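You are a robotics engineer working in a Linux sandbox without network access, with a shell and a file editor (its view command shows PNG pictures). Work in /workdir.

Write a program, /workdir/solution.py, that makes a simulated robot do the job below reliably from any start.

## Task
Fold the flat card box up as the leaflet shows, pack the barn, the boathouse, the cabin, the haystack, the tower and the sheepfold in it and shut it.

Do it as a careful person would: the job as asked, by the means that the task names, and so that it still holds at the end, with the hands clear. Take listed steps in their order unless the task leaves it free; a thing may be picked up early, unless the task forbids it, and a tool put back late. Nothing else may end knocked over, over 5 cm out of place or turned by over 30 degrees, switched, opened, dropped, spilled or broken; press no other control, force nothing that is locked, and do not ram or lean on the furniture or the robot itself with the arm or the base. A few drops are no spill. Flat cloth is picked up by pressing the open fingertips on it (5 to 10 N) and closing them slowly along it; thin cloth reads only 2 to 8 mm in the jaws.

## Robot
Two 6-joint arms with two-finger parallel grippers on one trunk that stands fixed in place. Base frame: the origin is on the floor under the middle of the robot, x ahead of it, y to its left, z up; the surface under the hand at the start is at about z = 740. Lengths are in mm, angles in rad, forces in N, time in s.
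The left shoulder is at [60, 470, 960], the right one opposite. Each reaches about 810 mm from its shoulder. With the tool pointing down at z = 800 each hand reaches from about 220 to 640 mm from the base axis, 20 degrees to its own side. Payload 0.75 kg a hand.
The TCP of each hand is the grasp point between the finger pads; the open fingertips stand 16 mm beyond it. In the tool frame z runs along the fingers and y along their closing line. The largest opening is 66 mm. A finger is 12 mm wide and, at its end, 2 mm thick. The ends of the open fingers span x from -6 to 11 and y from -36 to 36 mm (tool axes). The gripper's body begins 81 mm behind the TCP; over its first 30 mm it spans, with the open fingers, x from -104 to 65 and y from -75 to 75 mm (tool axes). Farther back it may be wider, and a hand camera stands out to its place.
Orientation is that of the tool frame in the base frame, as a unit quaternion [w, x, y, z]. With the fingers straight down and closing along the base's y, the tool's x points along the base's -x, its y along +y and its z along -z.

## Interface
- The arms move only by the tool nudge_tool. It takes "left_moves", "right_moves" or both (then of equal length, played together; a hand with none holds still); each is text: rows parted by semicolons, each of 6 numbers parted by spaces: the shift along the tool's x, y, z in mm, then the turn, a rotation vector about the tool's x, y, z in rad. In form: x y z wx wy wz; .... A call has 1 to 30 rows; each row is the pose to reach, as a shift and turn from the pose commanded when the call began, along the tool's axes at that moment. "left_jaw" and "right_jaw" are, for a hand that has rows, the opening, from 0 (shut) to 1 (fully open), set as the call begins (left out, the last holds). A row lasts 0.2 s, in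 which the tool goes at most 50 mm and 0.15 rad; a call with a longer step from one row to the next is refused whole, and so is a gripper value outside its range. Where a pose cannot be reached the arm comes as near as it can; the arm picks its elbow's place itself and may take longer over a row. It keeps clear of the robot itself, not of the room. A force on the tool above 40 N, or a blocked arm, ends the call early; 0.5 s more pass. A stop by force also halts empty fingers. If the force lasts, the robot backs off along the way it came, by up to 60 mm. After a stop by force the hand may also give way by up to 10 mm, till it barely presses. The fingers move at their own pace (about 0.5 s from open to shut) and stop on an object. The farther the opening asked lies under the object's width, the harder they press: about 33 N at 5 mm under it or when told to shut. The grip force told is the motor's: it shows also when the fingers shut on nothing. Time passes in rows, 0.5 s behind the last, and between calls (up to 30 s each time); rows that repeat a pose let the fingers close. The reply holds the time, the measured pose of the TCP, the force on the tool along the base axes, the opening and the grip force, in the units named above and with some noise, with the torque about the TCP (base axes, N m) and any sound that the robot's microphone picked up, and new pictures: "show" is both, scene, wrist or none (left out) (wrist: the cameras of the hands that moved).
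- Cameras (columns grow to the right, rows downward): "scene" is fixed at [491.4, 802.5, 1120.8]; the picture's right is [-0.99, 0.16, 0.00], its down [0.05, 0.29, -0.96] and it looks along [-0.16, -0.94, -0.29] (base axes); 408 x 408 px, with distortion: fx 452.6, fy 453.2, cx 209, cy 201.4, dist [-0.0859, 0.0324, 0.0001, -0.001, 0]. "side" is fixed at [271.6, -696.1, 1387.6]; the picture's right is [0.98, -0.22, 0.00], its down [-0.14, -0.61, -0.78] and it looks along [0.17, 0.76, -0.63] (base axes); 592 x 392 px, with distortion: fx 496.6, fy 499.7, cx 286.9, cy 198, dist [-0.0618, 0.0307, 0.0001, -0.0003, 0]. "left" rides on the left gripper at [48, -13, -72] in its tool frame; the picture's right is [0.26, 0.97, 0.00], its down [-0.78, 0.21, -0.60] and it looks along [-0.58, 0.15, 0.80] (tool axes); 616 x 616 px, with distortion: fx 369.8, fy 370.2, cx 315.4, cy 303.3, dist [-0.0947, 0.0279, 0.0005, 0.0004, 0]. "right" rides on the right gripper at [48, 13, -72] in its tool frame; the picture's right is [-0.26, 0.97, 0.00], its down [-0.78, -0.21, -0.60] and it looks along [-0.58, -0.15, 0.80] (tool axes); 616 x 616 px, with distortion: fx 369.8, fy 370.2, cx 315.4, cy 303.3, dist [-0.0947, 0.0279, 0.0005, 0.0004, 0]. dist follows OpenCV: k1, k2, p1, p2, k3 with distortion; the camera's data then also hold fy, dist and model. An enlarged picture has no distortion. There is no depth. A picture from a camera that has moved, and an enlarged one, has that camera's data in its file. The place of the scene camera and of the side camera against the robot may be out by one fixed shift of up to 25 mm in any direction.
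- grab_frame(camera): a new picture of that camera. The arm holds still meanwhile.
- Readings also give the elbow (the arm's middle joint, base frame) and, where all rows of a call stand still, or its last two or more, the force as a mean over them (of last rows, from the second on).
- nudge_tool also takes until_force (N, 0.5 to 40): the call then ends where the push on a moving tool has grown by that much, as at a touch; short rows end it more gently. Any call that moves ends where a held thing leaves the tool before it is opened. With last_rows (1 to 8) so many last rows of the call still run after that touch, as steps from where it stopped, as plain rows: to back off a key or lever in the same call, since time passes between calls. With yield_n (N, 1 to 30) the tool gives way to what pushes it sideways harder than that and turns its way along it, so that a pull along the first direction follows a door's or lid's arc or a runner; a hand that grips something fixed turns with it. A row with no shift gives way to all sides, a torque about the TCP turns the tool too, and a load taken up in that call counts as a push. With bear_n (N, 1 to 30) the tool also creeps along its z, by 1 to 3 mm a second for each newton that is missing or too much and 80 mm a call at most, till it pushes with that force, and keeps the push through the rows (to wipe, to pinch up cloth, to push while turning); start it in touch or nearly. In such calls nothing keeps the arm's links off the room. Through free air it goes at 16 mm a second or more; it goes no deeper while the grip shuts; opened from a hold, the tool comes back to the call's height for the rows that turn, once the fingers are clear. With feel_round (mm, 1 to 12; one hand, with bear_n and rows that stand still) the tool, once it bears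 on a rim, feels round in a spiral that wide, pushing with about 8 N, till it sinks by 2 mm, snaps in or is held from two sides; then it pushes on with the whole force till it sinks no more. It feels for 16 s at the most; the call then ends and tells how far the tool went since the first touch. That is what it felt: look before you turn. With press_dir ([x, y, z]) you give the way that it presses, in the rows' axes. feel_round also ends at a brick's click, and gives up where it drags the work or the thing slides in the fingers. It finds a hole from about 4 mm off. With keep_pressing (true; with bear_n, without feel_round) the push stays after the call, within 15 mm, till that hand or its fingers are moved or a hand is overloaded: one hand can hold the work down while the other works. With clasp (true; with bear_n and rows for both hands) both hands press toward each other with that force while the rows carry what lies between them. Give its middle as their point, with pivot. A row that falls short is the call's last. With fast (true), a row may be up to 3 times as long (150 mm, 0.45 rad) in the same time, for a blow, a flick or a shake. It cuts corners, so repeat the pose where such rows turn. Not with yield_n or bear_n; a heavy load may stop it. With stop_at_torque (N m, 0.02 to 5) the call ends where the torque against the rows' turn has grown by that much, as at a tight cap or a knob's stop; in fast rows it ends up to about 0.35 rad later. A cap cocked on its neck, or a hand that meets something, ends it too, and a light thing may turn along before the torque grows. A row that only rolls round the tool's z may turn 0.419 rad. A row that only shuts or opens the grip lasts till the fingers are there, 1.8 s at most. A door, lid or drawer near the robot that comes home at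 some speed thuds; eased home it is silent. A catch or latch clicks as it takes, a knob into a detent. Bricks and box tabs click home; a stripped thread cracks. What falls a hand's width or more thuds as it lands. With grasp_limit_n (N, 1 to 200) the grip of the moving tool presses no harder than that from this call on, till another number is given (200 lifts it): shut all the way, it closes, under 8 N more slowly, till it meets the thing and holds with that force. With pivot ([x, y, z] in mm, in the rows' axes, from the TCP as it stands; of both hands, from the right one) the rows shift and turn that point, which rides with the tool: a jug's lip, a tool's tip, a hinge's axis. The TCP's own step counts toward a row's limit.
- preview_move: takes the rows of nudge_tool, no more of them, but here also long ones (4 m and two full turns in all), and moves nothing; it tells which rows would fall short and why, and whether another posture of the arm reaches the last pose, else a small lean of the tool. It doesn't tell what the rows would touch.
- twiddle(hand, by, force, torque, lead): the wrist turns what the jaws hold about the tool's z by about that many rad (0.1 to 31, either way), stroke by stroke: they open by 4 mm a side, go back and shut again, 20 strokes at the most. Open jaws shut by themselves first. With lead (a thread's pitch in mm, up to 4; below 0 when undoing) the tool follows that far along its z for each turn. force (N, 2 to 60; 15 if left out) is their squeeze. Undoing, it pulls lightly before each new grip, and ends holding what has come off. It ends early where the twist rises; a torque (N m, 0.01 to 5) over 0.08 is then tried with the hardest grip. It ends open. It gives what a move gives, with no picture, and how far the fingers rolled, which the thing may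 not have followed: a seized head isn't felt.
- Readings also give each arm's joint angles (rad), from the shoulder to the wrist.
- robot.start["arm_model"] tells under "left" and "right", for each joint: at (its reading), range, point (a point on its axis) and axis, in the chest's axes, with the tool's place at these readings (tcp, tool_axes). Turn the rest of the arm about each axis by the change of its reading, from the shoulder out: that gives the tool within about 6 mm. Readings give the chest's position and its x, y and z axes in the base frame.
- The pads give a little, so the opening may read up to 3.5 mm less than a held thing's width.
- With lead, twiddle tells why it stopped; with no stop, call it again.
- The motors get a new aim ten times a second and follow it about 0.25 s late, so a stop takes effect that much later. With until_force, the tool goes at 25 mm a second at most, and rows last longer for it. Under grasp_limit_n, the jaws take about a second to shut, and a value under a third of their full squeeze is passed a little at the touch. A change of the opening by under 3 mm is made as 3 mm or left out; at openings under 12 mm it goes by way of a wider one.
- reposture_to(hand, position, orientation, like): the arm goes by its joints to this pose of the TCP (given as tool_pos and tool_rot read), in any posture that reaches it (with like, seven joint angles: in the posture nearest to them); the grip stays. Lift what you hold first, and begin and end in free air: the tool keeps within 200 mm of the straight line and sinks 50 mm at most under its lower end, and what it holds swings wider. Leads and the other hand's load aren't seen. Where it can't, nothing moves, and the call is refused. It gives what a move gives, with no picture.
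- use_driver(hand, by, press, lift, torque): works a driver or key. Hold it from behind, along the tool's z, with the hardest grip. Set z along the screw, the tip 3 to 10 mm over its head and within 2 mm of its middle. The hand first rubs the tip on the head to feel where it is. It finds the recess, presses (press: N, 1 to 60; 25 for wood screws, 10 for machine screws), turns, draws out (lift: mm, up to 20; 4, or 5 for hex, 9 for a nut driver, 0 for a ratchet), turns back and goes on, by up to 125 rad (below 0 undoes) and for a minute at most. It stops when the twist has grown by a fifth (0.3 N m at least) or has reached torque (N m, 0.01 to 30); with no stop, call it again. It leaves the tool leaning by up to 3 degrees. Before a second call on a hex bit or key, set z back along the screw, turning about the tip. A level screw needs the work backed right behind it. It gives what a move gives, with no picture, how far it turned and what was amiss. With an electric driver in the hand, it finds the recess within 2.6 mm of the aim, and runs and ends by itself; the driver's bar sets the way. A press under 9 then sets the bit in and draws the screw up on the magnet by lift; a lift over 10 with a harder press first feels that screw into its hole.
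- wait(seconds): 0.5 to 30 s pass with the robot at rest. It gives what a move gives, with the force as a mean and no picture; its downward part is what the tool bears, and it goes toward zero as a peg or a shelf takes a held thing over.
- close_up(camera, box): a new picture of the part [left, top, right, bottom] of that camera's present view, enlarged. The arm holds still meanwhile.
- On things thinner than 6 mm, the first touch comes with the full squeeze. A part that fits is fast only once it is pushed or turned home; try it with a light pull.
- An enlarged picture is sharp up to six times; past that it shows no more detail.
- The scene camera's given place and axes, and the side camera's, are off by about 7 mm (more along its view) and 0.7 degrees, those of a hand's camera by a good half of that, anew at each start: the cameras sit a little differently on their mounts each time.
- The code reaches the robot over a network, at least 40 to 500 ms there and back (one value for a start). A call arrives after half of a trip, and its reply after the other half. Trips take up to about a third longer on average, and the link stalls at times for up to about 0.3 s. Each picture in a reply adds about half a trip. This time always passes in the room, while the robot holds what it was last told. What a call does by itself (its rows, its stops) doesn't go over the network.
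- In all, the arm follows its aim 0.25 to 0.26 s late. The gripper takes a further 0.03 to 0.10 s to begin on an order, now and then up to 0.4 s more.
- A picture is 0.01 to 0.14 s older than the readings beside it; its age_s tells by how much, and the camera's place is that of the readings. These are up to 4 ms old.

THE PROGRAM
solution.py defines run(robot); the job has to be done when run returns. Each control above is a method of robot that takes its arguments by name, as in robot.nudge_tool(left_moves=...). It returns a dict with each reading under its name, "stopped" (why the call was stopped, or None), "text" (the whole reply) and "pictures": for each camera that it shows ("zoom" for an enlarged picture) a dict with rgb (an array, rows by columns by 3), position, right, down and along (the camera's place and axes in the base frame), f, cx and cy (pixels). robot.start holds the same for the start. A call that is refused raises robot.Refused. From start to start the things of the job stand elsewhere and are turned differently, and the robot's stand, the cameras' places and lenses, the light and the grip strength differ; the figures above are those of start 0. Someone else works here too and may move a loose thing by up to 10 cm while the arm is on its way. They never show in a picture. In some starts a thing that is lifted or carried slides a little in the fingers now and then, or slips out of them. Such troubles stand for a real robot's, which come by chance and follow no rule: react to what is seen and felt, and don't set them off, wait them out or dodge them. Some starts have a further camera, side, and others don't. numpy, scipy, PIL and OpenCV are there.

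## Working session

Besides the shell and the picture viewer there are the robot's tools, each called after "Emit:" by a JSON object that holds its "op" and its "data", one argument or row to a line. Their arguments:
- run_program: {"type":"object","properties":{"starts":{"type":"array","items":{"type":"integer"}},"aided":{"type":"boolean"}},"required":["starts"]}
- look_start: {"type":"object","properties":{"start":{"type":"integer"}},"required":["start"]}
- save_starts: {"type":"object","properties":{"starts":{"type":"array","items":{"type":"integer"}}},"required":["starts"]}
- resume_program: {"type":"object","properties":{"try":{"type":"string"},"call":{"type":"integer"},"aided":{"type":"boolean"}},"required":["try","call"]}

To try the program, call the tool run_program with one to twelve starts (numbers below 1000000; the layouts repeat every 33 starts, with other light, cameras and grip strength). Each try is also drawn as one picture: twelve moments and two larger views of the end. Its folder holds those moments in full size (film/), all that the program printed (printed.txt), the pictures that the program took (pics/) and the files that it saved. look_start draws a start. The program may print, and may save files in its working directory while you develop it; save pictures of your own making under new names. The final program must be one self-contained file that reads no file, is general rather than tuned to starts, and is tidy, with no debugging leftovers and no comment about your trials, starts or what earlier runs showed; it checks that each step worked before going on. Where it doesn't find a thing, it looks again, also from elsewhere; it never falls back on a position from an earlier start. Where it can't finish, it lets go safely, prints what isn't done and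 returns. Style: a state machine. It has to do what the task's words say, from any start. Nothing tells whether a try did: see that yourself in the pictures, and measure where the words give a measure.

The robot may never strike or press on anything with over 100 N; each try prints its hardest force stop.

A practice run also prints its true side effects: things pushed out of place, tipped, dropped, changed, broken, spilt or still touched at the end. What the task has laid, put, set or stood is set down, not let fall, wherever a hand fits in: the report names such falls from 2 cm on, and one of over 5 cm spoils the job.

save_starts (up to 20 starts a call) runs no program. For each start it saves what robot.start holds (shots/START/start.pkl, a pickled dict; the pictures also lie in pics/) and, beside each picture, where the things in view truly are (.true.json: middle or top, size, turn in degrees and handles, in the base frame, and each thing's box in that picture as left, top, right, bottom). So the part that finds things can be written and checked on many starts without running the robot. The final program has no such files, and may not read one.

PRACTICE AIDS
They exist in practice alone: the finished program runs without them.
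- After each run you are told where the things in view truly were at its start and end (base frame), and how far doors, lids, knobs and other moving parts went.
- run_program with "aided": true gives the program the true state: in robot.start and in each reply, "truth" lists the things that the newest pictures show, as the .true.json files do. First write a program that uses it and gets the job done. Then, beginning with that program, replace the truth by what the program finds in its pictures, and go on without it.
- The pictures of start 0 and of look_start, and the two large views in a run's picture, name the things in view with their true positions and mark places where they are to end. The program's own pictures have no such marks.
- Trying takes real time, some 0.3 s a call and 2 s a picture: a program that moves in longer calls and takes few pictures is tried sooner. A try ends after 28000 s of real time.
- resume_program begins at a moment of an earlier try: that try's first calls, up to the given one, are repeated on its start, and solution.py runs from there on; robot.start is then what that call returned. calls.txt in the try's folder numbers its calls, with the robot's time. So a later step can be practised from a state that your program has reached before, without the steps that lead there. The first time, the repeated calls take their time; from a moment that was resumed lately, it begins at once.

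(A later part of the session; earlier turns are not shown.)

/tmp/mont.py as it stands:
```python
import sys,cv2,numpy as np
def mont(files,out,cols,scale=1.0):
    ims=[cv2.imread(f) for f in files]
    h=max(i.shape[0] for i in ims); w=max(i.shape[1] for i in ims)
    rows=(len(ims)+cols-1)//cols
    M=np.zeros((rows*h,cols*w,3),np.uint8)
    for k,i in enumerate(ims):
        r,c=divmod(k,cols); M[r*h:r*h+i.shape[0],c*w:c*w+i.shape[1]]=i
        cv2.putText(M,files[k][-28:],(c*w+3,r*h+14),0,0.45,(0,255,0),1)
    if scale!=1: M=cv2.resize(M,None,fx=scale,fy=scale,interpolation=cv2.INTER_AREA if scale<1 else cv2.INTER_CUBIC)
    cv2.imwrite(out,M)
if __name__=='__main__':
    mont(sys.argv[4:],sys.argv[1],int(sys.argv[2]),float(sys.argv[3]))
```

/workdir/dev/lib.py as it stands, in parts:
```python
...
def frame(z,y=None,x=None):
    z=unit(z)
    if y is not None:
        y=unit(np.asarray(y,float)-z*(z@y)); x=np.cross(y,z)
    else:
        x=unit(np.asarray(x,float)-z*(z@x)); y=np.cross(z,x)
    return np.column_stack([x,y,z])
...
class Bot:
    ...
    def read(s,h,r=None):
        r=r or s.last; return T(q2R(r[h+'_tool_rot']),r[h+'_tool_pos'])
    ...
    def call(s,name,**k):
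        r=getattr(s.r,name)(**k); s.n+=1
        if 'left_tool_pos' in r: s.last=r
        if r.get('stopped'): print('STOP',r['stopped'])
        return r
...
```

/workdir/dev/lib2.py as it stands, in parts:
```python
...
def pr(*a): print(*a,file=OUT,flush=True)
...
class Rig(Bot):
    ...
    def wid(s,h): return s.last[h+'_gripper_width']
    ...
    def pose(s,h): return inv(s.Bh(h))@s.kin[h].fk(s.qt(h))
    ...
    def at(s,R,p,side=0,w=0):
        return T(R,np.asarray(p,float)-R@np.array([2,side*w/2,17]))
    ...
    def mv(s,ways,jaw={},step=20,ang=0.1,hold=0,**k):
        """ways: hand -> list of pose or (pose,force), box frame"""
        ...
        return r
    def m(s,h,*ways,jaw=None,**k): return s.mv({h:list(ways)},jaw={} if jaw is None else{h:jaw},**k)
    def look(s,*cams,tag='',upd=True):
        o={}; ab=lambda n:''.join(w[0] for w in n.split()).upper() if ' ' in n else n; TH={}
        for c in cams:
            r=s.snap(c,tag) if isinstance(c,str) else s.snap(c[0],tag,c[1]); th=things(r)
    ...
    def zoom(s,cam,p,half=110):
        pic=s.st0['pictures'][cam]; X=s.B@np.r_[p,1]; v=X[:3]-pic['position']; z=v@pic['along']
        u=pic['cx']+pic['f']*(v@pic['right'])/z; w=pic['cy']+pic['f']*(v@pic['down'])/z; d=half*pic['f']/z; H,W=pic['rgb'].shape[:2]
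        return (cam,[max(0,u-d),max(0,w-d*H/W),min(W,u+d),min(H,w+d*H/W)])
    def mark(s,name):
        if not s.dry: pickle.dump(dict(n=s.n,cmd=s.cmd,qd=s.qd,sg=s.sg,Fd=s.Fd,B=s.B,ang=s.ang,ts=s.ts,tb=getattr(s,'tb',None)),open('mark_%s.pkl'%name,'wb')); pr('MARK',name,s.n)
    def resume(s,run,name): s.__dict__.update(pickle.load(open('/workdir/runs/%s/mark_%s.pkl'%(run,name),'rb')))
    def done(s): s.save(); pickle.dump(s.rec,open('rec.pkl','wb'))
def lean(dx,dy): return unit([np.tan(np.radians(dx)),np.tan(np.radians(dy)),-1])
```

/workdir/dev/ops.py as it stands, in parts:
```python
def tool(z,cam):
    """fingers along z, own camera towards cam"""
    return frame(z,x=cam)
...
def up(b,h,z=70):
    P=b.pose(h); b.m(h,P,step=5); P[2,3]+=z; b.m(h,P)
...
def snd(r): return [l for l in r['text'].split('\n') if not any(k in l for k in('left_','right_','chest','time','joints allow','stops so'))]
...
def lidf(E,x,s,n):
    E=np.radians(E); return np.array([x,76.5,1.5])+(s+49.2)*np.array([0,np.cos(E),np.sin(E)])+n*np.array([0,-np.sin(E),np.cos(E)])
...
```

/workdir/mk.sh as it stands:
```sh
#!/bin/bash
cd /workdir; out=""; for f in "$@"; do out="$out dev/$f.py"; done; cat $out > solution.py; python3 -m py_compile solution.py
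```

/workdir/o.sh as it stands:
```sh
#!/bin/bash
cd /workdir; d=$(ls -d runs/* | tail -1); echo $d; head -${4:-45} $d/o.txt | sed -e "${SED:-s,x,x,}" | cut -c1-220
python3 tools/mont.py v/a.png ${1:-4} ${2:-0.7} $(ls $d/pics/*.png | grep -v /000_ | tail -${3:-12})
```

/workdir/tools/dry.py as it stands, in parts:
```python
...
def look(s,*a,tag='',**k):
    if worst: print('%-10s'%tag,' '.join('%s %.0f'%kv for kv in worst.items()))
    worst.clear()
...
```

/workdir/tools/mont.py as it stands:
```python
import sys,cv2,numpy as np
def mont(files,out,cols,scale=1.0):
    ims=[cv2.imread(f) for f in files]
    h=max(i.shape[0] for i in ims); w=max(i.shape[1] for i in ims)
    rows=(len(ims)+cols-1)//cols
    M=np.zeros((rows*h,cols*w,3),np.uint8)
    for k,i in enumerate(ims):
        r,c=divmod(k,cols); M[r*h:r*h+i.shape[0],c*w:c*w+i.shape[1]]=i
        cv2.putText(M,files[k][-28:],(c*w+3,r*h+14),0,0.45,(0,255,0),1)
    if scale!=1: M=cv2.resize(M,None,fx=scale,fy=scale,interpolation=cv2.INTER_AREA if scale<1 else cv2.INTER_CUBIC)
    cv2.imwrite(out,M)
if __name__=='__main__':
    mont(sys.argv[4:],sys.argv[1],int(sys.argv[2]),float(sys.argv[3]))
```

View /workdir/v/a.png

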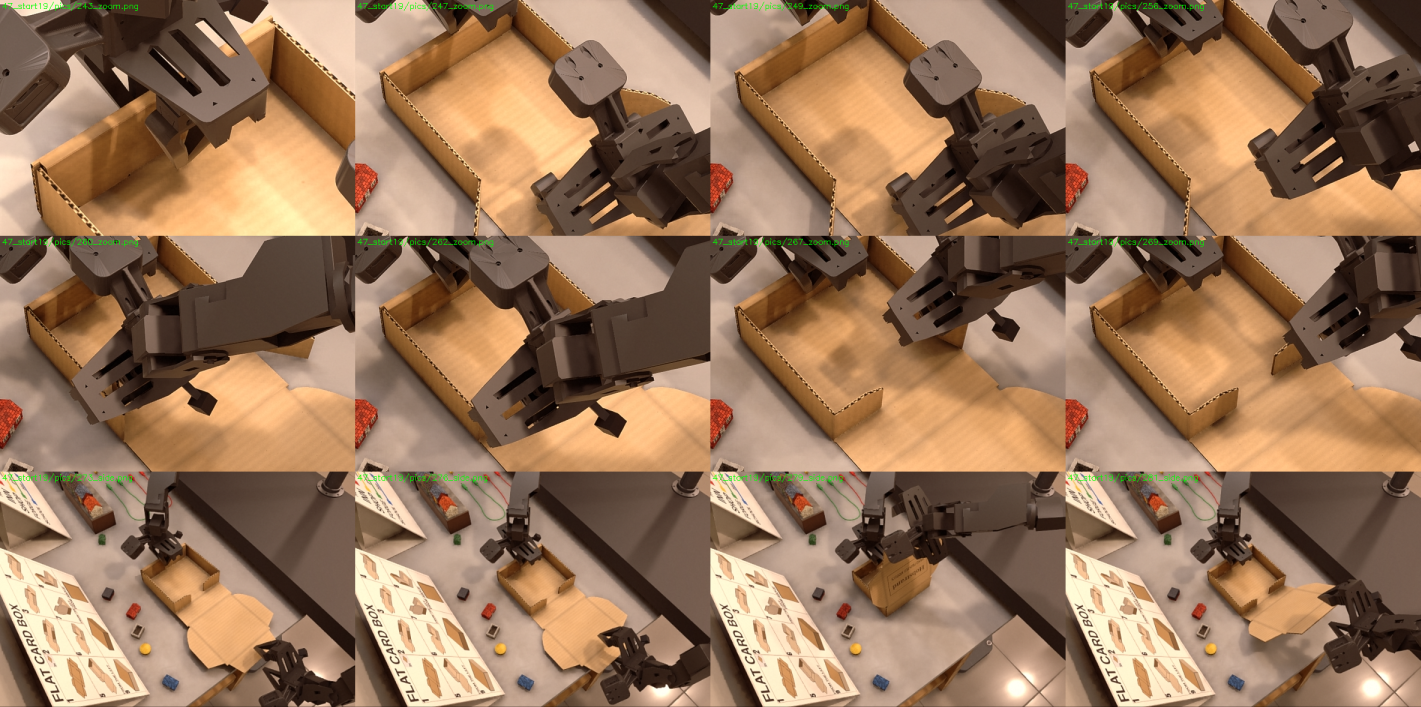

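```bash
cd /workdir
cat >> dev/ops.py <<'E'
def lidax(E): E=np.radians(E); return np.array([1.,0,0]),np.array([0,np.cos(E),np.sin(E)]),np.array([0,-np.sin(E),np.cos(E)])
def cs(a): return np.cos(np.radians(a)),np.sin(np.radians(a))
def wing(b,sx,Z,E0=43,flip=-1,flip2=1,wend=20):
    b.ts['left']=0
    def P(be,s=103,E=E0,r=33):
        ex,es,en=lidax(E); c,n=cs(be); return b.at(frame(-es,x=flip*(sx*c*ex+n*en)),lidf(E,sx*(77+r*c),s,r*n))
    b.m('left',P(0,205),P(0),jaw=60); b.m('left',P(0),jaw=0,hold=2)
    b.m('left',*[P(a) for a in np.linspace(0,112,15)[1:]],ang=0.14); b.call('wait',seconds=2); b.look(Z,tag='roll')
    b.m('left',*[P(a) for a in np.linspace(112,62,7)[1:]],ang=0.14); b.m('left',P(62),P(62,205),jaw=30); b.look(Z,tag='rel')
    def Q(xB,w,rho,E=70,s=103):
        ex,es,en=lidax(E); c,n=cs(rho); tau=rho*(0.25 if flip2>0 else 0.38); ct,st=cs(tau)
        R=frame(-(es*ct-en*st),x=flip2*(-c*sx*ex+n*en)); cl=R[:,1]*np.sign(R[:,1]@en)
        pA=lidf(E,sx*(xB-w*abs(cl[0])),s,-1.5-5*n); return b.at(R,pA+cl*w/2)
    b.m('left',Q(125,66,56,36,205),Q(125,66,56,36),jaw=66); b.m('left',*[Q(120,66,56,E) for E in(45,55,65,70)]); b.look(Z,tag='in')
    b.m('left',Q(72,66,56),step=8); b.look(Z,tag='s2')
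    b.m('left',Q(62,44,45),jaw=44,step=8); b.m('left',Q(52,30,25),jaw=30,step=8); b.look(Z,tag='s4')
    b.m('left',Q(43,wend,0),jaw=wend,step=8,hold=2); b.call('wait',seconds=5); pr(b.wid('left')); b.look(Z,tag='s5')
    b.m('left',*[Q(40,52,0,E) for E in(70,60,50,42)],jaw=52); b.m('left',Q(40,52,0,42,205)); b.look(Z,tag='rel')
def flap1(b,Z,g1=85,E=40):
    def P(g,r=14,E=E):
        ex,es,en=lidax(E); c,n=cs(g); d=c*es+n*en; return b.at(frame(-d,x=-ex),lidf(E,0,142.9,0)+r*d)
    b.m('left',P(0,65,42),P(0,14,42),jaw=60); b.m('left',P(0,14,42),jaw=0,hold=2)
    b.m('left',*[P(a) for a in np.linspace(0,g1,12)[1:]],ang=0.14); b.call('wait',seconds=3); b.look(Z,tag='roll')
    b.m('left',*[P(a) for a in np.linspace(g1,45,6)[1:]],ang=0.14); b.m('left',P(45),P(45,70),jaw=30); b.look(Z,tag='rel')
E
cat > dev/e31.py <<'E'
def run(robot):
    b=Rig(robot); b.resume('047_start19','bw')
    Z=b.zoom('side',[0,170,110],170)
    wing(b,1,Z,flip2=-1); b.mark('w1'); wing(b,-1,Z,flip2=-1); b.mark('w2'); flap1(b,Z); b.mark('f1')
    b.done()
E
./mk.sh lib model lib2 ops e31; python3 tools/dry.py 2>&1 | tail -22
```

```text
roll       hands 158 plate 193 table 112 reach 160 q5 47 q5lo 45 q46 46
rel        hands 159 plate 197 table 138 reach 168 q5 46 q5lo 45 q46 50
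Traceback (most recent call last):
  File "/workdir/tools/dry.py", line 24, in <module>
    G['run'](Fake()); look(None,tag='end')
    ~~~~~~~~^^^^^^^^
  File "<string>", line 380, in run
  File "<string>", line 366, in wing
  File "<string>", line 190, in m
  File "<string>", line 181, in mv
  File "/workdir/tools/dry.py", line 18, in plan
    return op(s,h,poses,forces)
  File "<string>", line 165, in plan
Unreachable: left [ 97.1 296.6 170.9] 2.2 [   1.    28.6  111.4   83.8   75.9 -174.5]
```

```bash
cd /workdir; for a in "1,Z,flip2=1" "-1,Z,flip2=1" "-1,Z,flip2=-1" ; do cat > dev/t.py <<E
def run(robot):
    b=Rig(robot); b.resume('047_start19','bw'); Z=0
    wing(b,$a); flap1(b,Z)
E
./mk.sh lib model lib2 ops t; echo $a; python3 tools/dry.py 2>&1 | grep -v "^ \|Traceback"; done
```

```text
1,Z,flip2=1
roll       hands 158 plate 193 table 112 reach 160 q5 47 q5lo 45 q46 46
rel        hands 159 plate 197 table 138 reach 168 q5 46 q5lo 45 q46 50
in         hands 126 plate 206 table 39 reach 114 q5 34 q5lo 47 q46 85
s2         hands 103 plate 200 table 180 reach 120 q5 55 q5lo 46 q46 103
s4         hands 97 plate 201 table 185 reach 131 q5 54 q5lo 47 q46 106
s5         hands 100 plate 214 table 197 reach 116 q5 49 q5lo 52 q46 125
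rel        hands 91 plate 178 table 127 reach 107 q5 47 q5lo 42 q46 105
roll       hands 96 plate 150 table 144 reach 74 q5 5 q5lo 44 q46 105
rel        hands 112 plate 171 table 185 reach 93 q5 13 q5lo 60 q46 119
-1,Z,flip2=1
Unreachable: left [-97.7 272.6 187.6] 13.5 [  24.5  -12.8  144.2   66.3   44.5 -177.7]
-1,Z,flip2=-1
Unreachable: left [-97.7 272.6 187.6] 13.5 [  24.5  -12.8  144.2   66.3   44.5 -177.7]
```

```bash
cd /workdir; sed -i 's/wing(b,1,Z,flip2=-1)/wing(b,1,Z,flip=-1,flip2=1)/; s/wing(b,-1,Z,flip2=-1)/wing(b,-1,Z,flip=1,flip2=-1)/' dev/e31.py; sed -i 's/np.linspace(0,112,15)/np.linspace(0,108,15)/; s/np.linspace(112,62,7)/np.linspace(108,62,7)/' dev/ops.py
./mk.sh lib model lib2 ops e31; python3 tools/dry.py 2>&1 | tail -10
```

```text
rel        hands 91 plate 178 table 127 reach 107 q5 47 q5lo 42 q46 105
roll       hands 162 plate 48 table 112 reach 251 q5 51 q5lo 31 q46 78
rel        hands 163 plate 62 table 113 reach 304 q5 60 q5lo 32 q46 88
in         hands 131 plate 31 table 68 reach 261 q5 32 q5lo 28 q46 38
s2         hands 113 plate 110 table 179 reach 231 q5 71 q5lo 29 q46 118
s4         hands 101 plate 138 table 183 reach 200 q5 66 q5lo 34 q46 125
s5         hands 101 plate 147 table 194 reach 171 q5 57 q5lo 40 q46 132
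rel        hands 92 plate 110 table 127 reach 156 q5 55 q5lo 34 q46 94
roll       hands 96 plate 150 table 144 reach 74 q5 5 q5lo 44 q46 105
rel        hands 112 plate 171 table 185 reach 93 q5 13 q5lo 60 q46 119
```

Emit:
{"op": "resume_program", "data": {
  "try": "047_start19",
  "call": 230,
  "aided": true
}}

```text
start 19: the program ran to its end; ended at 596 s after 56 calls; force stops 0; side effects: post box front is still touched; post box inner is still touched; picture: runs/048_start19/film.png
truly, at the start (base frame, mm): flat card box middle [369.0, -51.0, 741.0], turned 2.0 degrees; barn middle [539.0, -30.0, 752.0], turned 32.0 degrees; flat card box inside top [369.0, -49.0, 743.0], turned 2.0 degrees; boathouse middle [575.0, 189.0, 752.0], turned -65.0 degrees; cabin middle [493.0, -312.0, 751.0], turned 58.0 degrees; haystack middle [578.0, 82.0, 752.0], turned -3.0 degrees; tower middle [577.0, -117.0, 751.0], turned 35.0 degrees; sheepfold middle [568.0, 28.0, 748.0], turned -149.0 degrees; flat card box wall top middle [373.0, -180.0, 741.0], turned to -0.0 degrees (shut 90.0, open 0.0); flat card box front wall middle [372.0, -152.0, 741.0], turned to -0.0 degrees (shut 90.0, open 0.0); flat card box inner wall middle [373.0, -208.0, 741.0], turned to 0.0 degrees (shut 90.0, open 0.0); flat card box right front ear middle [478.0, -150.0, 741.0], turned to -0.0 degrees (shut 90.0, open 0.0); flat card box left front ear middle [266.0, -156.0, 741.0], turned to -0.0 degrees (shut 90.0, open 0.0); flat card box lid middle [363.0, 146.0, 741.0], turned to 0.0 degrees (shut 90.0, open 0.0); flat card box left lid wing middle [267.0, 147.0, 741.0], turned to 0.0 degrees (shut 90.0, open 0.0); flat card box back wall middle [366.0,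 50.0, 741.0], turned to -0.0 degrees (shut 90.0, open 0.0)
truly, at the end (base frame, mm): flat card box middle [379.0, -32.0, 741.0], turned 3.0 degrees; barn middle [546.0, -29.0, 752.0], turned 27.0 degrees; flat card box inside top [379.0, -30.0, 743.0], turned 3.0 degrees; boathouse middle [575.0, 189.0, 752.0], turned -65.0 degrees; cabin middle [493.0, -312.0, 751.0], turned 58.0 degrees; haystack middle [578.0, 82.0, 752.0], turned -3.0 degrees; tower middle [577.0, -117.0, 751.0], turned 35.0 degrees; sheepfold middle [568.0, 28.0, 748.0], turned -149.0 degrees; flat card box inner wall middle [383.0, -102.0, 766.0], turned to 87.0 degrees (shut 90.0, open 0.0); flat card box front wall middle [384.0, -109.0, 766.0], turned to 90.3 degrees (shut 90.0, open 0.0); flat card box wall top middle [383.0, -105.0, 790.0], turned to 93.6 degrees (shut 90.0, open 0.0); flat card box right front ear middle [436.0, -102.0, 766.0], turned to 89.8 degrees (shut 90.0, open 0.0); flat card box left front ear middle [331.0, -109.0, 766.0], turned to 89.8 degrees (shut 90.0, open 0.0); flat card box lid flap middle [365.0, 196.0, 882.0], turned to 45.4 degrees (shut 90.0, open 0.0); flat card box right side middle [460.0, -27.0, 766.0], turned to 90.3 degrees (shut 90.0, open 0.0); flat card box left side middle [298.0, -37.0, 766.0], turned to 90.1 degrees (shut 90.0, open 0.0)
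truly, parts that move: flat card box wall top turns from 90 (shut) to 0 (open) degrees: -0 at the start, -0 to 94.9 on the way, 93.6 at the end; flat card box front wall turns from 90 (shut) to 0 (open) degrees: -0 at the start, -0 to 90.4 on the way, 90.3 at the end; flat card box inner wall turns from 90 (shut) to 0 (open) degrees: 0 at the start, 0 to 98.8 on the way, 87 at the end; flat card box right front ear turns from 90 (shut) to 0 (open) degrees: -0 at the start, -0 to 89.9 on the way, 89.8 at the end; flat card box left front ear turns from 90 (shut) to 0 (open) degrees: -0 at the start, -0 to 89.9 on the way, 89.8 at the end; flat card box lid turns from 90 (shut) to 0 (open) degrees: 0 at the start, -6 to 7.1 on the way, 1.2 at the end; flat card box left lid wing turns from 90 (shut) to 0 (open) degrees: 0 at the start, -0.4 to 151 on the way, 84.4 at the end; flat card box back wall turns from 90 (shut) to 0 (open) degrees: -0 at the start, -0.1 to -0 on the way, -0 at the end
STOP stopped in row 3 (left hand): the held thing left the tool; the commanded pose is now the measured one
STOP stopped in row 4 (left hand): the held thing left the tool; the commanded pose is now the measured one
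STOP stopped in row 3 (left hand): the held thing left the tool; the commanded pose is now the measured one
STOP stopped in row 3 (left hand): the held thing left the tool; the commanded pose is now the measured one
```

```bash
cd /workdir; SED='s/[LR]FE=[0-9]* //g;s/|R.*//' ./o.sh 4 0.6 16
```

```text
runs/048_start19
roll FW=90 IW=87 LF=-10 RLW=107 WT=94 lid=-2 | box 381 -36 3.0  |L 67 172 127 f 4 -1 -2 
rel FW=90 IW=87 LF=-1 LS=90 RS=90 WT=94 | box 381 -36 2.7  |L 89 243 194 f 3 -2 -1 
in FW=90 IW=87 LF=-1 RLW=60 WT=94 lid=3 | box 381 -36 3.0  |L 92 119 152 f -5 3 -0 
s2 FW=90 IW=87 LF=-1 RLW=95 WT=94 lid=3 | box 379 -35 3.9  |L 53 120 153 f 7 -3 -1 
STOP stopped in row 3 (left hand): the held thing left the tool; the comman
s4 FW=90 IW=87 LF=-1 RLW=127 WT=94 lid=3 | box 375 -34 6.1  |L 60 121 152 f 1 0 -2 
STOP stopped in row 4 (left hand): the held thing left the tool; the comman
19.1
s5 FW=90 IW=87 LF=-1 RLW=148 WT=94 lid=2 | box 375 -33 6.0  |L 57 123 151 f 2 0 0 
rel FW=90 IW=87 LF=-1 LS=90 RS=90 WT=94 | box 375 -33 6.0  |L 38 248 190 f 4 -1 -2 
MARK w1 254
roll FW=90 IW=87 LF=-13 LLW=106 WT=94 lid=-6 | box 375 -32 6.0  |L -67 166 128 f -3 2 -0 
rel FW=90 IW=87 LF=-1 LS=90 RS=90 WT=94 | box 375 -32 5.8  |L -96 241 197 f 1 -1 -1 
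in FW=90 IW=87 LF=-1 LLW=59 RS=90 WT=94 | box 376 -32 5.6  |L -94 119 155 f -2 3 1 
s2 FW=90 IW=87 LF=-1 LLW=82 WT=94 lid=5 | box 378 -32 3.9  |L -55 116 158 f -6 3 3 
STOP stopped in row 3 (left hand): the held thing left the tool; the comman
s4 FW=90 IW=87 LF=-1 LLW=139 WT=94 lid=3 | box 379 -32 3.0  |L -51 119 153 f 0 -0 1 
STOP stopped in row 3 (left hand): the held thing left the tool; the comman
20.6
s5 FW=90 IW=87 LF=-2 LLW=151 WT=94 lid=2 | box 380 -33 2.9  |L -51 120 151 f 1 0 1 
rel FW=90 IW=87 LF=-1 LS=90 RS=90 WT=94 | box 380 -32 2.5  |L -44 249 190 f 3 -1 -2 
MARK w2 278
roll FW=90 IW=87 LF=84 RLW=88 WT=94 lid=3 | box 379 -32 3.4  |L 5 215 137 f -2 4 1 
rel FW=90 IW=87 LF=45 LS=90 RS=90 WT=94 | box 379 -32 3.5  |L 0 232 192 f -0 0 -2 
MARK f1 286
```

View /workdir/v/a.png

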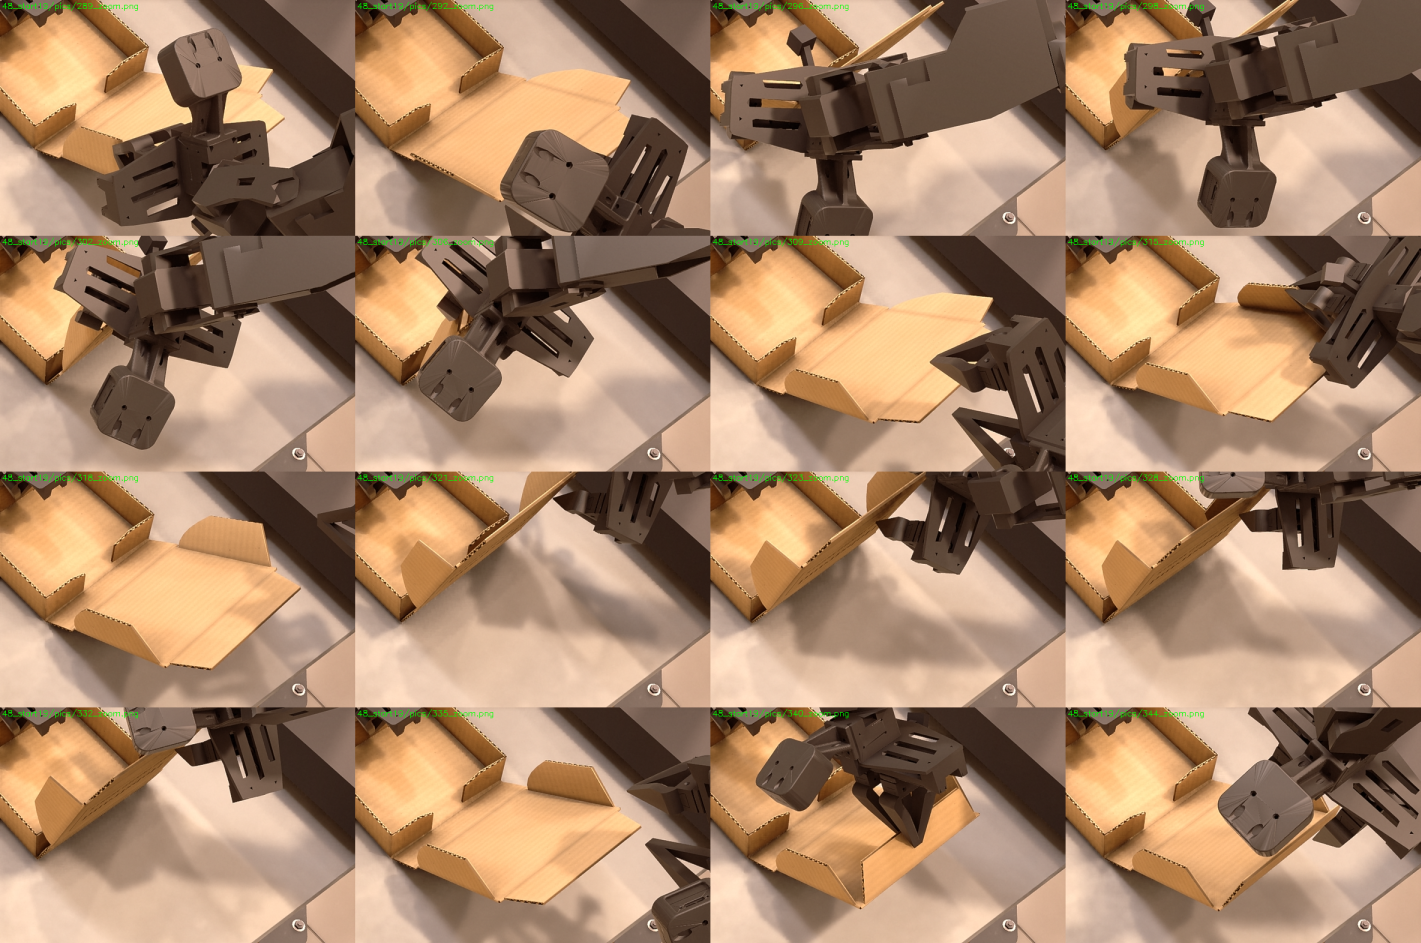

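```bash
cd /workdir
python3 - <<'E'
s=open('dev/lib2.py').read()
s=s.replace("    def m(s,h,*ways,jaw=None,**k): return s.mv({h:list(ways)},jaw={} if jaw is None else{h:jaw},**k)",
"""    def m(s,h,*ways,jaw=None,**k):
        r=s.mv({h:list(ways)},jaw={} if jaw is None else{h:jaw},**k)
        if 'held thing' in str(r.get('stopped')): r=s.mv({h:list(ways)[-1:]},**k)
        return r""")
open('dev/lib2.py','w').write(s)
E
cat >> dev/ops.py <<'E'
def flap2(b,Z,wend=9):
    def Q(sB,nB,tau,w=37,E=70):
        ex,es,en=lidax(E); c,n=cs(tau); R=frame(-c*es+n*en,x=-ex); return b.at(R,lidf(E,0,sB-w/2*n,nB-w/2*c))
    b.m('left',Q(215,20,20,E=38),Q(175,5,40,E=38),Q(163,22,45,E=38),jaw=37); b.m('left',*[Q(163,22,45,E=E) for E in(48,58,70)]); b.look(Z,tag='in')
    b.m('left',Q(155,30.5,28),Q(144,33,17),Q(132,32,8),step=7); b.look(Z,tag='110')
    b.m('left',Q(120,23,3,25),jaw=25,step=6); b.m('left',Q(111,wend-1.5,0,wend),jaw=wend,step=6,hold=3); b.call('wait',seconds=6); pr(b.wid('left')); b.look(Z,tag='shut')
    b.m('left',Q(115,52,0,56),jaw=56); b.m('left',*[Q(135,52,0,56,E) for E in(62,52,42)],Q(190,48,0,56,42)); b.look(Z,tag='rel')
def lidp(phi,s,n=-1.5,x=0):
    c,k=cs(phi); return np.array([x,76.5-s*c-n*k,50.7+s*k-n*c])
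E
cat > dev/e32.py <<'E'
def run(robot):
    b=Rig(robot); b.resume('048_start19','f1')
    Z=b.zoom('side',[0,120,110],170)
    flap2(b,Z); b.mark('f2')
    Z=b.zoom('side',[0,0,50],150)
    t=lambda p,l:b.at(frame(lean(0,-l),x=(-1,0,0)),p)
    b.m('left',t(lidf(36,0,190,-30),70),t(lidf(36,0,100,-10),75),jaw=0)
    b.m('left',*[t(lidf(E,0,100,-2),75) for E in(50,65,80,90)],t(lidp(75,100),65),t(lidp(60,100),55),step=14); b.look(Z,tag='60')
    R=frame([0,0,-1],x=(-1,0,0)); P=b.pose('right'); b.m('right',P); b.m('right',b.at(R,[0,-73.5,18]),jaw=30,hold=1); b.m('right',b.at(R,[0,-80,60]),b.at(R,[0,-180,80])); b.look(Z,tag='free'); b.mark('free')
    for ph,l in((45,45),(30,35),(15,25),(5,20)):
        r=b.m('left',t(lidp(ph,100),l),step=6); pr(snd(r)); b.look(Z,tag='phi%d'%ph)
    r=b.m('left',(t(lidp(0,100),20),[0,0,-8]),step=3,hold=3); pr(snd(r)); b.look(Z,tag='home'); b.mark('home')
    b.m('left',t(lidp(0,100)+[0,0,3],20)); up(b,'left',90); b.look(Z,tag='rel'); b.call('wait',seconds=8); b.look(Z,tag='rel')
    b.done()
E
./mk.sh lib model lib2 ops e32; python3 tools/dry.py 2>&1 | tail -16
```

```text
in         hands 144 plate 115 table 42 reach 178 q5 11 q5lo 50 q46 68
110        hands 112 plate 175 table 173 reach 164 q5 57 q5lo 41 q46 91
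shut       hands 106 plate 184 table 214 reach 150 q5 53 q5lo 49 q46 136
rel        hands 103 plate 157 table 159 reach 134 q5 50 q5lo 41 q46 106
60         hands 21 plate 116 table 32 reach 172 q5 35 q5lo 34 q46 61
free       hands 21 plate 139 table 96 reach 110 q5 45 q5lo 54 q46 130
phi45      hands 115 plate 151 table 130 reach 137 q5 72 q5lo 32 q46 97
phi30      hands 83 plate 149 table 134 reach 100 q5 67 q5lo 33 q46 124
phi15      hands 50 plate 145 table 129 reach 66 q5 57 q5lo 40 q46 127
phi5       hands 36 plate 141 table 121 reach 49 q5 51 q5lo 50 q46 123
home       hands 36 plate 139 table 113 reach 49 q5 51 q5lo 53 q46 123
rel        hands 36 plate 139 table 113 reach 35 q5 39 q5lo 53 q46 120
```

```bash
cd /workdir; cat > dev/e32.py <<'E'
def run(robot):
    b=Rig(robot); b.resume('048_start19','f1')
    Z=b.zoom('side',[0,120,110],170)
    flap2(b,Z); b.mark('f2')
    Z=b.zoom('side',[0,0,50],150)
    R=frame([0,0,-1],x=(-1,0,0)); P=b.pose('right'); b.m('right',P); b.m('right',b.at(R,[0,-73.5,18]),jaw=30,hold=1); b.m('right',b.at(R,[0,-73.5,65]),b.at(R,[0,-120,80]))
    RS=tool(lean(0,50),(0,-1,0)); b.m('right',b.at(RS,[0,-120,60]),b.at(RS,[0,-82,36]),jaw=66); b.look(Z,tag='stop'); b.mark('stop')
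    t=lambda p,l:b.at(frame(lean(0,-l),x=(-1,0,0)),p)
    b.m('left',t(lidf(36,0,190,-30),70),t(lidf(36,0,100,-10),75),jaw=0)
    b.m('left',*[t(lidf(E,0,100,-2),75) for E in(50,65,80,90)],t(lidp(75,100),65),t(lidp(60,100),55),step=14); b.look(Z,tag='60')
    for ph,l in((45,45),(30,35),(15,25),(5,20)):
        r=b.m('left',t(lidp(ph,100),l),step=6); pr(snd(r)); b.look(Z,tag='phi%d'%ph)
    r=b.m('left',(t(lidp(0,100),20),[0,0,-8]),step=3,hold=3); pr(snd(r)); b.look(Z,tag='home'); b.mark('home')
    b.m('left',t(lidp(0,100)+[0,0,3],20)); up(b,'left',90); b.look(Z,tag='rel'); b.call('wait',seconds=8); b.look(Z,tag='rel')
    b.done()
E
./mk.sh lib model lib2 ops e32; python3 tools/dry.py 2>&1 | tail -9
```

```text
rel        hands 103 plate 157 table 159 reach 134 q5 50 q5lo 41 q46 106
stop       hands 217 plate 124 table 40 reach 110 q5 44 q5lo 25 q46 39
60         hands 124 plate 116 table 32 reach 172 q5 35 q5lo 34 q46 61
phi45      hands 109 plate 151 table 130 reach 137 q5 72 q5lo 32 q46 97
phi30      hands 69 plate 149 table 134 reach 100 q5 67 q5lo 33 q46 124
phi15      hands 33 plate 145 table 129 reach 66 q5 57 q5lo 40 q46 127
phi5       hands 26 plate 141 table 121 reach 49 q5 51 q5lo 50 q46 123
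home       hands 27 plate 139 table 113 reach 49 q5 51 q5lo 53 q46 123
rel        hands 22 plate 139 table 113 reach 35 q5 39 q5lo 53 q46 120
```

Emit:
{"op": "resume_program", "data": {
  "try": "048_start19",
  "call": 286,
  "aided": true
}}

```text
start 19: the program ran to its end; ended at 677 s after 38 calls; force stops 2, the hardest at 40 N; side effects: post box front is still touched; post box lid is still touched; picture: runs/049_start19/film.png
truly, at the start (base frame, mm): flat card box middle [369.0, -51.0, 741.0], turned 2.0 degrees; barn middle [539.0, -30.0, 752.0], turned 32.0 degrees; flat card box inside top [369.0, -49.0, 743.0], turned 2.0 degrees; boathouse middle [575.0, 189.0, 752.0], turned -65.0 degrees; cabin middle [493.0, -312.0, 751.0], turned 58.0 degrees; haystack middle [578.0, 82.0, 752.0], turned -3.0 degrees; tower middle [577.0, -117.0, 751.0], turned 35.0 degrees; sheepfold middle [568.0, 28.0, 748.0], turned -149.0 degrees; flat card box wall top middle [373.0, -180.0, 741.0], turned to -0.0 degrees (shut 90.0, open 0.0); flat card box front wall middle [372.0, -152.0, 741.0], turned to -0.0 degrees (shut 90.0, open 0.0); flat card box inner wall middle [373.0, -208.0, 741.0], turned to 0.0 degrees (shut 90.0, open 0.0); flat card box right front ear middle [478.0, -150.0, 741.0], turned to -0.0 degrees (shut 90.0, open 0.0); flat card box left front ear middle [266.0, -156.0, 741.0], turned to -0.0 degrees (shut 90.0, open 0.0); flat card box lid middle [363.0, 146.0, 741.0], turned to 0.0 degrees (shut 90.0, open 0.0); flat card box left lid wing middle [267.0, 147.0, 741.0], turned to 0.0 degrees (shut 90.0, open 0.0); flat card box back wall middle [366.0, 50.0, 741.0], turned to -0.0 degrees (shut 90.0, open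 0.0)
truly, at the end (base frame, mm): flat card box middle [384.0, -40.0, 795.0], turned 3.0 degrees; barn middle [546.0, -29.0, 752.0], turned 27.0 degrees; flat card box inside top [384.0, -40.0, 797.0], turned 3.0 degrees; boathouse middle [575.0, 189.0, 752.0], turned -65.0 degrees; cabin middle [493.0, -312.0, 751.0], turned 58.0 degrees; haystack middle [578.0, 82.0, 752.0], turned -3.0 degrees; tower middle [577.0, -117.0, 751.0], turned 35.0 degrees; sheepfold middle [568.0, 28.0, 748.0], turned -149.0 degrees; flat card box wall top middle [389.0, -127.0, 778.0], turned to 91.2 degrees (shut 90.0, open 0.0); flat card box front wall middle [388.0, -112.0, 758.0], turned to 89.4 degrees (shut 90.0, open 0.0); flat card box inner wall middle [388.0, -107.0, 763.0], turned to 88.0 degrees (shut 90.0, open 0.0); flat card box right front ear middle [440.0, -107.0, 761.0], turned to 89.6 degrees (shut 90.0, open 0.0); flat card box lid flap middle [391.0, -162.0, 886.0], turned to 96.8 degrees (shut 90.0, open 0.0); flat card box right side middle [466.0, -53.0, 812.0], turned to 90.2 degrees (shut 90.0, open 0.0); flat card box left side middle [304.0, -62.0, 812.0], turned to 89.3 degrees (shut 90.0, open 0.0); flat card box lid middle [387.0, -91.0, 894.0], turned to 35.7 degrees (shut 90.0, open 0.0)
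truly, parts that move: flat card box wall top turns from 90 (shut) to 0 (open) degrees: -0 at the start, -0 to 93.6 on the way, 91.2 at the end; flat card box front wall turns from 90 (shut) to 0 (open) degrees: -0 at the start, -0 to 90.6 on the way, 89.4 at the end; flat card box inner wall turns from 90 (shut) to 0 (open) degrees: 0 at the start, 0 to 88 on the way, 88 at the end; flat card box right front ear turns from 90 (shut) to 0 (open) degrees: -0 at the start, -0 to 90.9 on the way, 89.6 at the end; flat card box left front ear turns from 90 (shut) to 0 (open) degrees: -0 at the start, -0 to -0 on the way, -0 at the end; flat card box lid turns from 90 (shut) to 0 (open) degrees: 0 at the start, -6 to 40.7 on the way, 35.7 at the end; flat card box left lid wing turns from 90 (shut) to 0 (open) degrees: 0 at the start, -0.4 to 151 on the way, 77.7 at the end; flat card box back wall turns from 90 (shut) to 0 (open) degrees: -0 at the start, -0 to 91.7 on the way, 91.6 at the end
STOP stopped in row 3 (left hand): the held thing left the tool; the commanded pose is now the measured one
STOP stopped in row 3 (left hand): the force on the tool passed its limit at 40 N (the readings are from after the stop); the commanded pose is now the measured one
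STOP stopped in row 29 (left hand): the force on the tool passed its limit at 40 N (the readings are from after the stop); the commanded pose is now the measured one
```

```bash
cd /workdir; SED='s/[LR]FE=[0-9]* //g;s/|R.*//;s/FW=.. IW=.. //;s/WT=.. //' ./o.sh 4 0.6 16
```

```text
runs/049_start19
in LF=48 LS=90 RS=90 lid=3 | box 379 -32 3.6  |L -1 137 191 f -0 1 -2 
110 LF=98 RLW=88 RS=90 lid=6 | box 379 -32 3.7  |L -0 124 177 f -4 3 2 
STOP stopped in row 3 (left hand): the held thing left the tool; the comman
9.4
shut LF=166 LLW=84 RLW=88 lid=4 | box 379 -33 3.4  |L -0 129 155 f -0 2 3 
rel LF=98 LS=90 RS=90 | box 379 -32 3.6  |L 0 239 176 f 4 -1 -1 
MARK f2 300
stop LF=98 LS=90 RS=90 | box 379 -32 3.4  |L -2 240 177 f 2 -2 -2 
MARK stop 305
60 BW=91 LLW=84 RLW=88 lid=22 | box 379 -32 3.6 t20 |L 2 29 139 f -2 5 2 
[]
phi45 BW=91 LLW=84 RLW=88 lid=41 | box 379 -32 3.6 t24 |L 3 7 131 f -4 8 6 
[]
phi30 BW=92 LLW=81 RLW=88 lid=40 | box 379 -32 3.2 t34 |L 4 -17 139 f -9 13 21 
[]
phi15 BW=92 LLW=80 RLW=88 lid=40 | box 379 -32 3.1 t41 |L 5 -35 144 f -10 16 31 
STOP stopped in row 3 (left hand): the force on the tool passed its limit a
['stopped in row 3 (left hand): the force on the tool passed its limit at 40 N (the readings are from after the stop); the commanded pose is now the measured one']
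phi5 BW=91 LLW=80 RLW=88 lid=40 | box 379 -32 3.1 t44 |L 5 -44 146 f 2 -4 6 
STOP stopped in row 29 (left hand): the force on the tool passed its limit 
['stopped in row 29 (left hand): the force on the tool passed its limit at 40 N (the readings are from after the stop); the commanded pose is now the measured one']
home BW=91 LLW=78 RLW=88 lid=40 | box 379 -32 3.0 t43 |L 6 -44 146 f 2 -1 5 
MARK home 318
rel LF=97 LS=89 RS=90 lid=36 | box 379 -32 3.6 t45 |L -1 -42 335 f -4 5 -2 
rel LF=97 LS=89 RS=90 lid=36 | box 379 -32 3.7 t44 |L -0 -42 335 f -2 3 -2 
```

View /workdir/v/a.png

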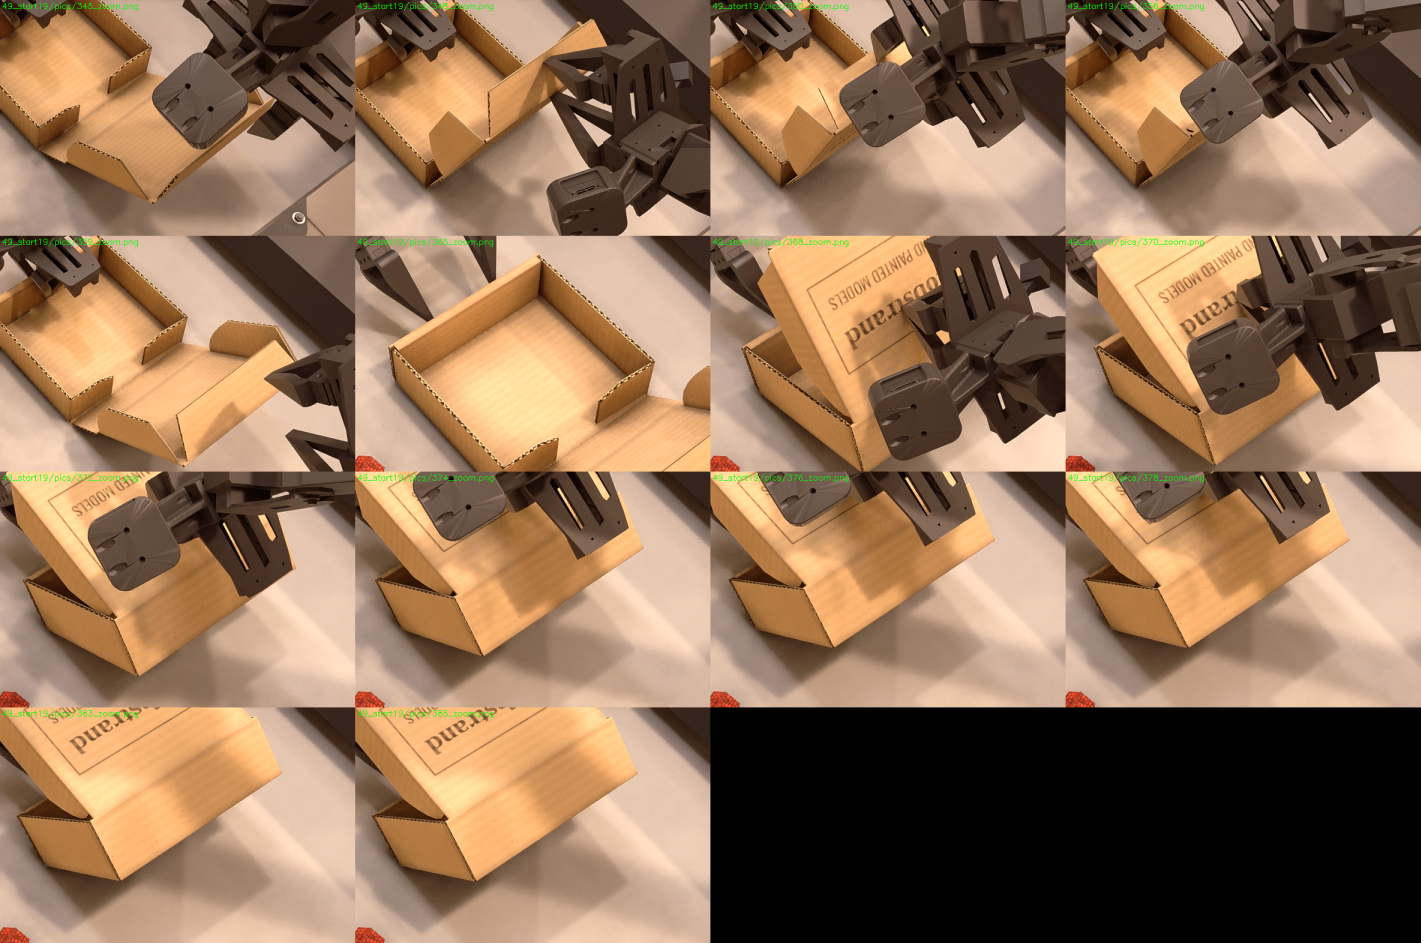

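```bash
cd /workdir
python3 - <<'E'
s=open('dev/ops.py').read()
s=s.replace("""    b.m('left',P(0,205),P(0),jaw=60); b.m('left',P(0),jaw=0,hold=2)
    b.m('left',*[P(a) for a in np.linspace(0,108,15)[1:]],ang=0.14); b.call('wait',seconds=2); b.look(Z,tag='roll')
    b.m('left',*[P(a) for a in np.linspace(108,62,7)[1:]],ang=0.14); b.m('left',P(62),P(62,205),jaw=30); b.look(Z,tag='rel')
""","""    if first:
        b.m('left',P(0,205),P(0),jaw=60); b.m('left',P(0),jaw=0,hold=2)
        b.m('left',*[P(a) for a in np.linspace(0,108,15)[1:]],ang=0.14); b.call('wait',seconds=2); b.look(Z,tag='roll')
        b.m('left',*[P(a) for a in np.linspace(108,62,7)[1:]],ang=0.14); b.m('left',P(62),P(62,205),jaw=30); b.look(Z,tag='rel')
""").replace("flip2=1,wend=20):","flip2=1,wend=20,first=True):")
s=s.replace("for E in(45,55,65,70)]); b.look(Z,tag='in')\n    b.m('left',Q(72,66,56),step=8); b.look(Z,tag='s2')","for E in(45,55,65,70)])\n    b.m('left',Q(72,66,56),step=8)").replace("jaw=30,step=8); b.look(Z,tag='s4')","jaw=30,step=8)")
s+='''def close(b,Z,w=22,bias=6):
    def V(phi,el,gap=0,E=None):
        crest=lidp(phi,142.9,0) if E is None else lidf(E,0,142.9,0); c,n=cs(el); ph=phi if E is None else 180-E
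        bc,bn=cs(180-ph-41); inn=-np.array([0,bc,bn])
        return b.at(frame([0,-c,-n],x=(-1,0,0)),crest+inn*(w/2-2+bias-gap))
    b.ts['left']=0
    b.m('left',V(0,25,50,E=42),V(0,25,8,E=42),jaw=w); b.m('left',V(0,30,3,E=52),V(0,40,2,E=65),V(0,52,1,E=78),V(90,63),V(80,72),step=12); b.look(Z,tag='80')
    R=frame([0,0,-1],x=(-1,0,0)); P=b.pose('right'); b.m('right',P); b.m('right',b.at(R,[0,-73.5,18]),jaw=26,hold=1); b.m('right',b.at(R,[0,-75,57]),b.at(R,[0,-200,70])); b.look(Z,tag='free'); b.mark('free')
    b.m('left',V(70,78),V(60,82),V(50,85),step=8); b.look(Z,tag='50')
    A=lambda phi,s,F=0:(b.at(frame([0,-np.cos(np.radians(85)),-1],x=(-1,0,0)),lidp(phi,s)+[0,-w/2,0]),[0,0,-F])
    for ph,s_ in((40,130),(28,132),(16,133),(6,133)):
        r=b.m('left',A(ph,s_,1),step=6); pr(snd(r)); b.look(Z,tag='phi%d'%ph)
    r=b.m('left',A(0,133,10),step=3,hold=3); pr(snd(r)); b.look(Z,tag='home'); b.mark('home')
    b.m('left',A(1,133)); up(b,'left',90); b.look(Z,tag='rel'); b.call('wait',seconds=8); b.look(Z,tag='rel')
'''
open('dev/ops.py','w').write(s)
E
cat > dev/e33.py <<'E'
def run(robot):
    b=Rig(robot); b.resume('048_start19','w2')
    Z=b.zoom('side',[0,170,110],170)
    wing(b,-1,Z,flip2=-1,wend=15,first=False); wing(b,1,Z,flip2=1,wend=15,first=False); flap1(b,Z); flap2(b,Z); b.mark('f2')
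    close(b,b.zoom('side',[0,0,60],170))
    b.done()
E
./mk.sh lib model lib2 ops e33; python3 tools/dry.py 2>&1 | tail -11
```

```text
  File "/workdir/tools/dry.py", line 24, in <module>
    G['run'](Fake()); look(None,tag='end')
    ~~~~~~~~^^^^^^^^
  File "<string>", line 408, in run
  File "<string>", line 398, in close
  File "<string>", line 191, in m
  File "<string>", line 181, in mv
  File "/workdir/tools/dry.py", line 18, in plan
    return op(s,h,poses,forces)
  File "<string>", line 165, in plan
Unreachable: left [  2.   -7.9 166.9] 1.4 [56.7 58.8 22.6  3.1 93.4 59.5]
```

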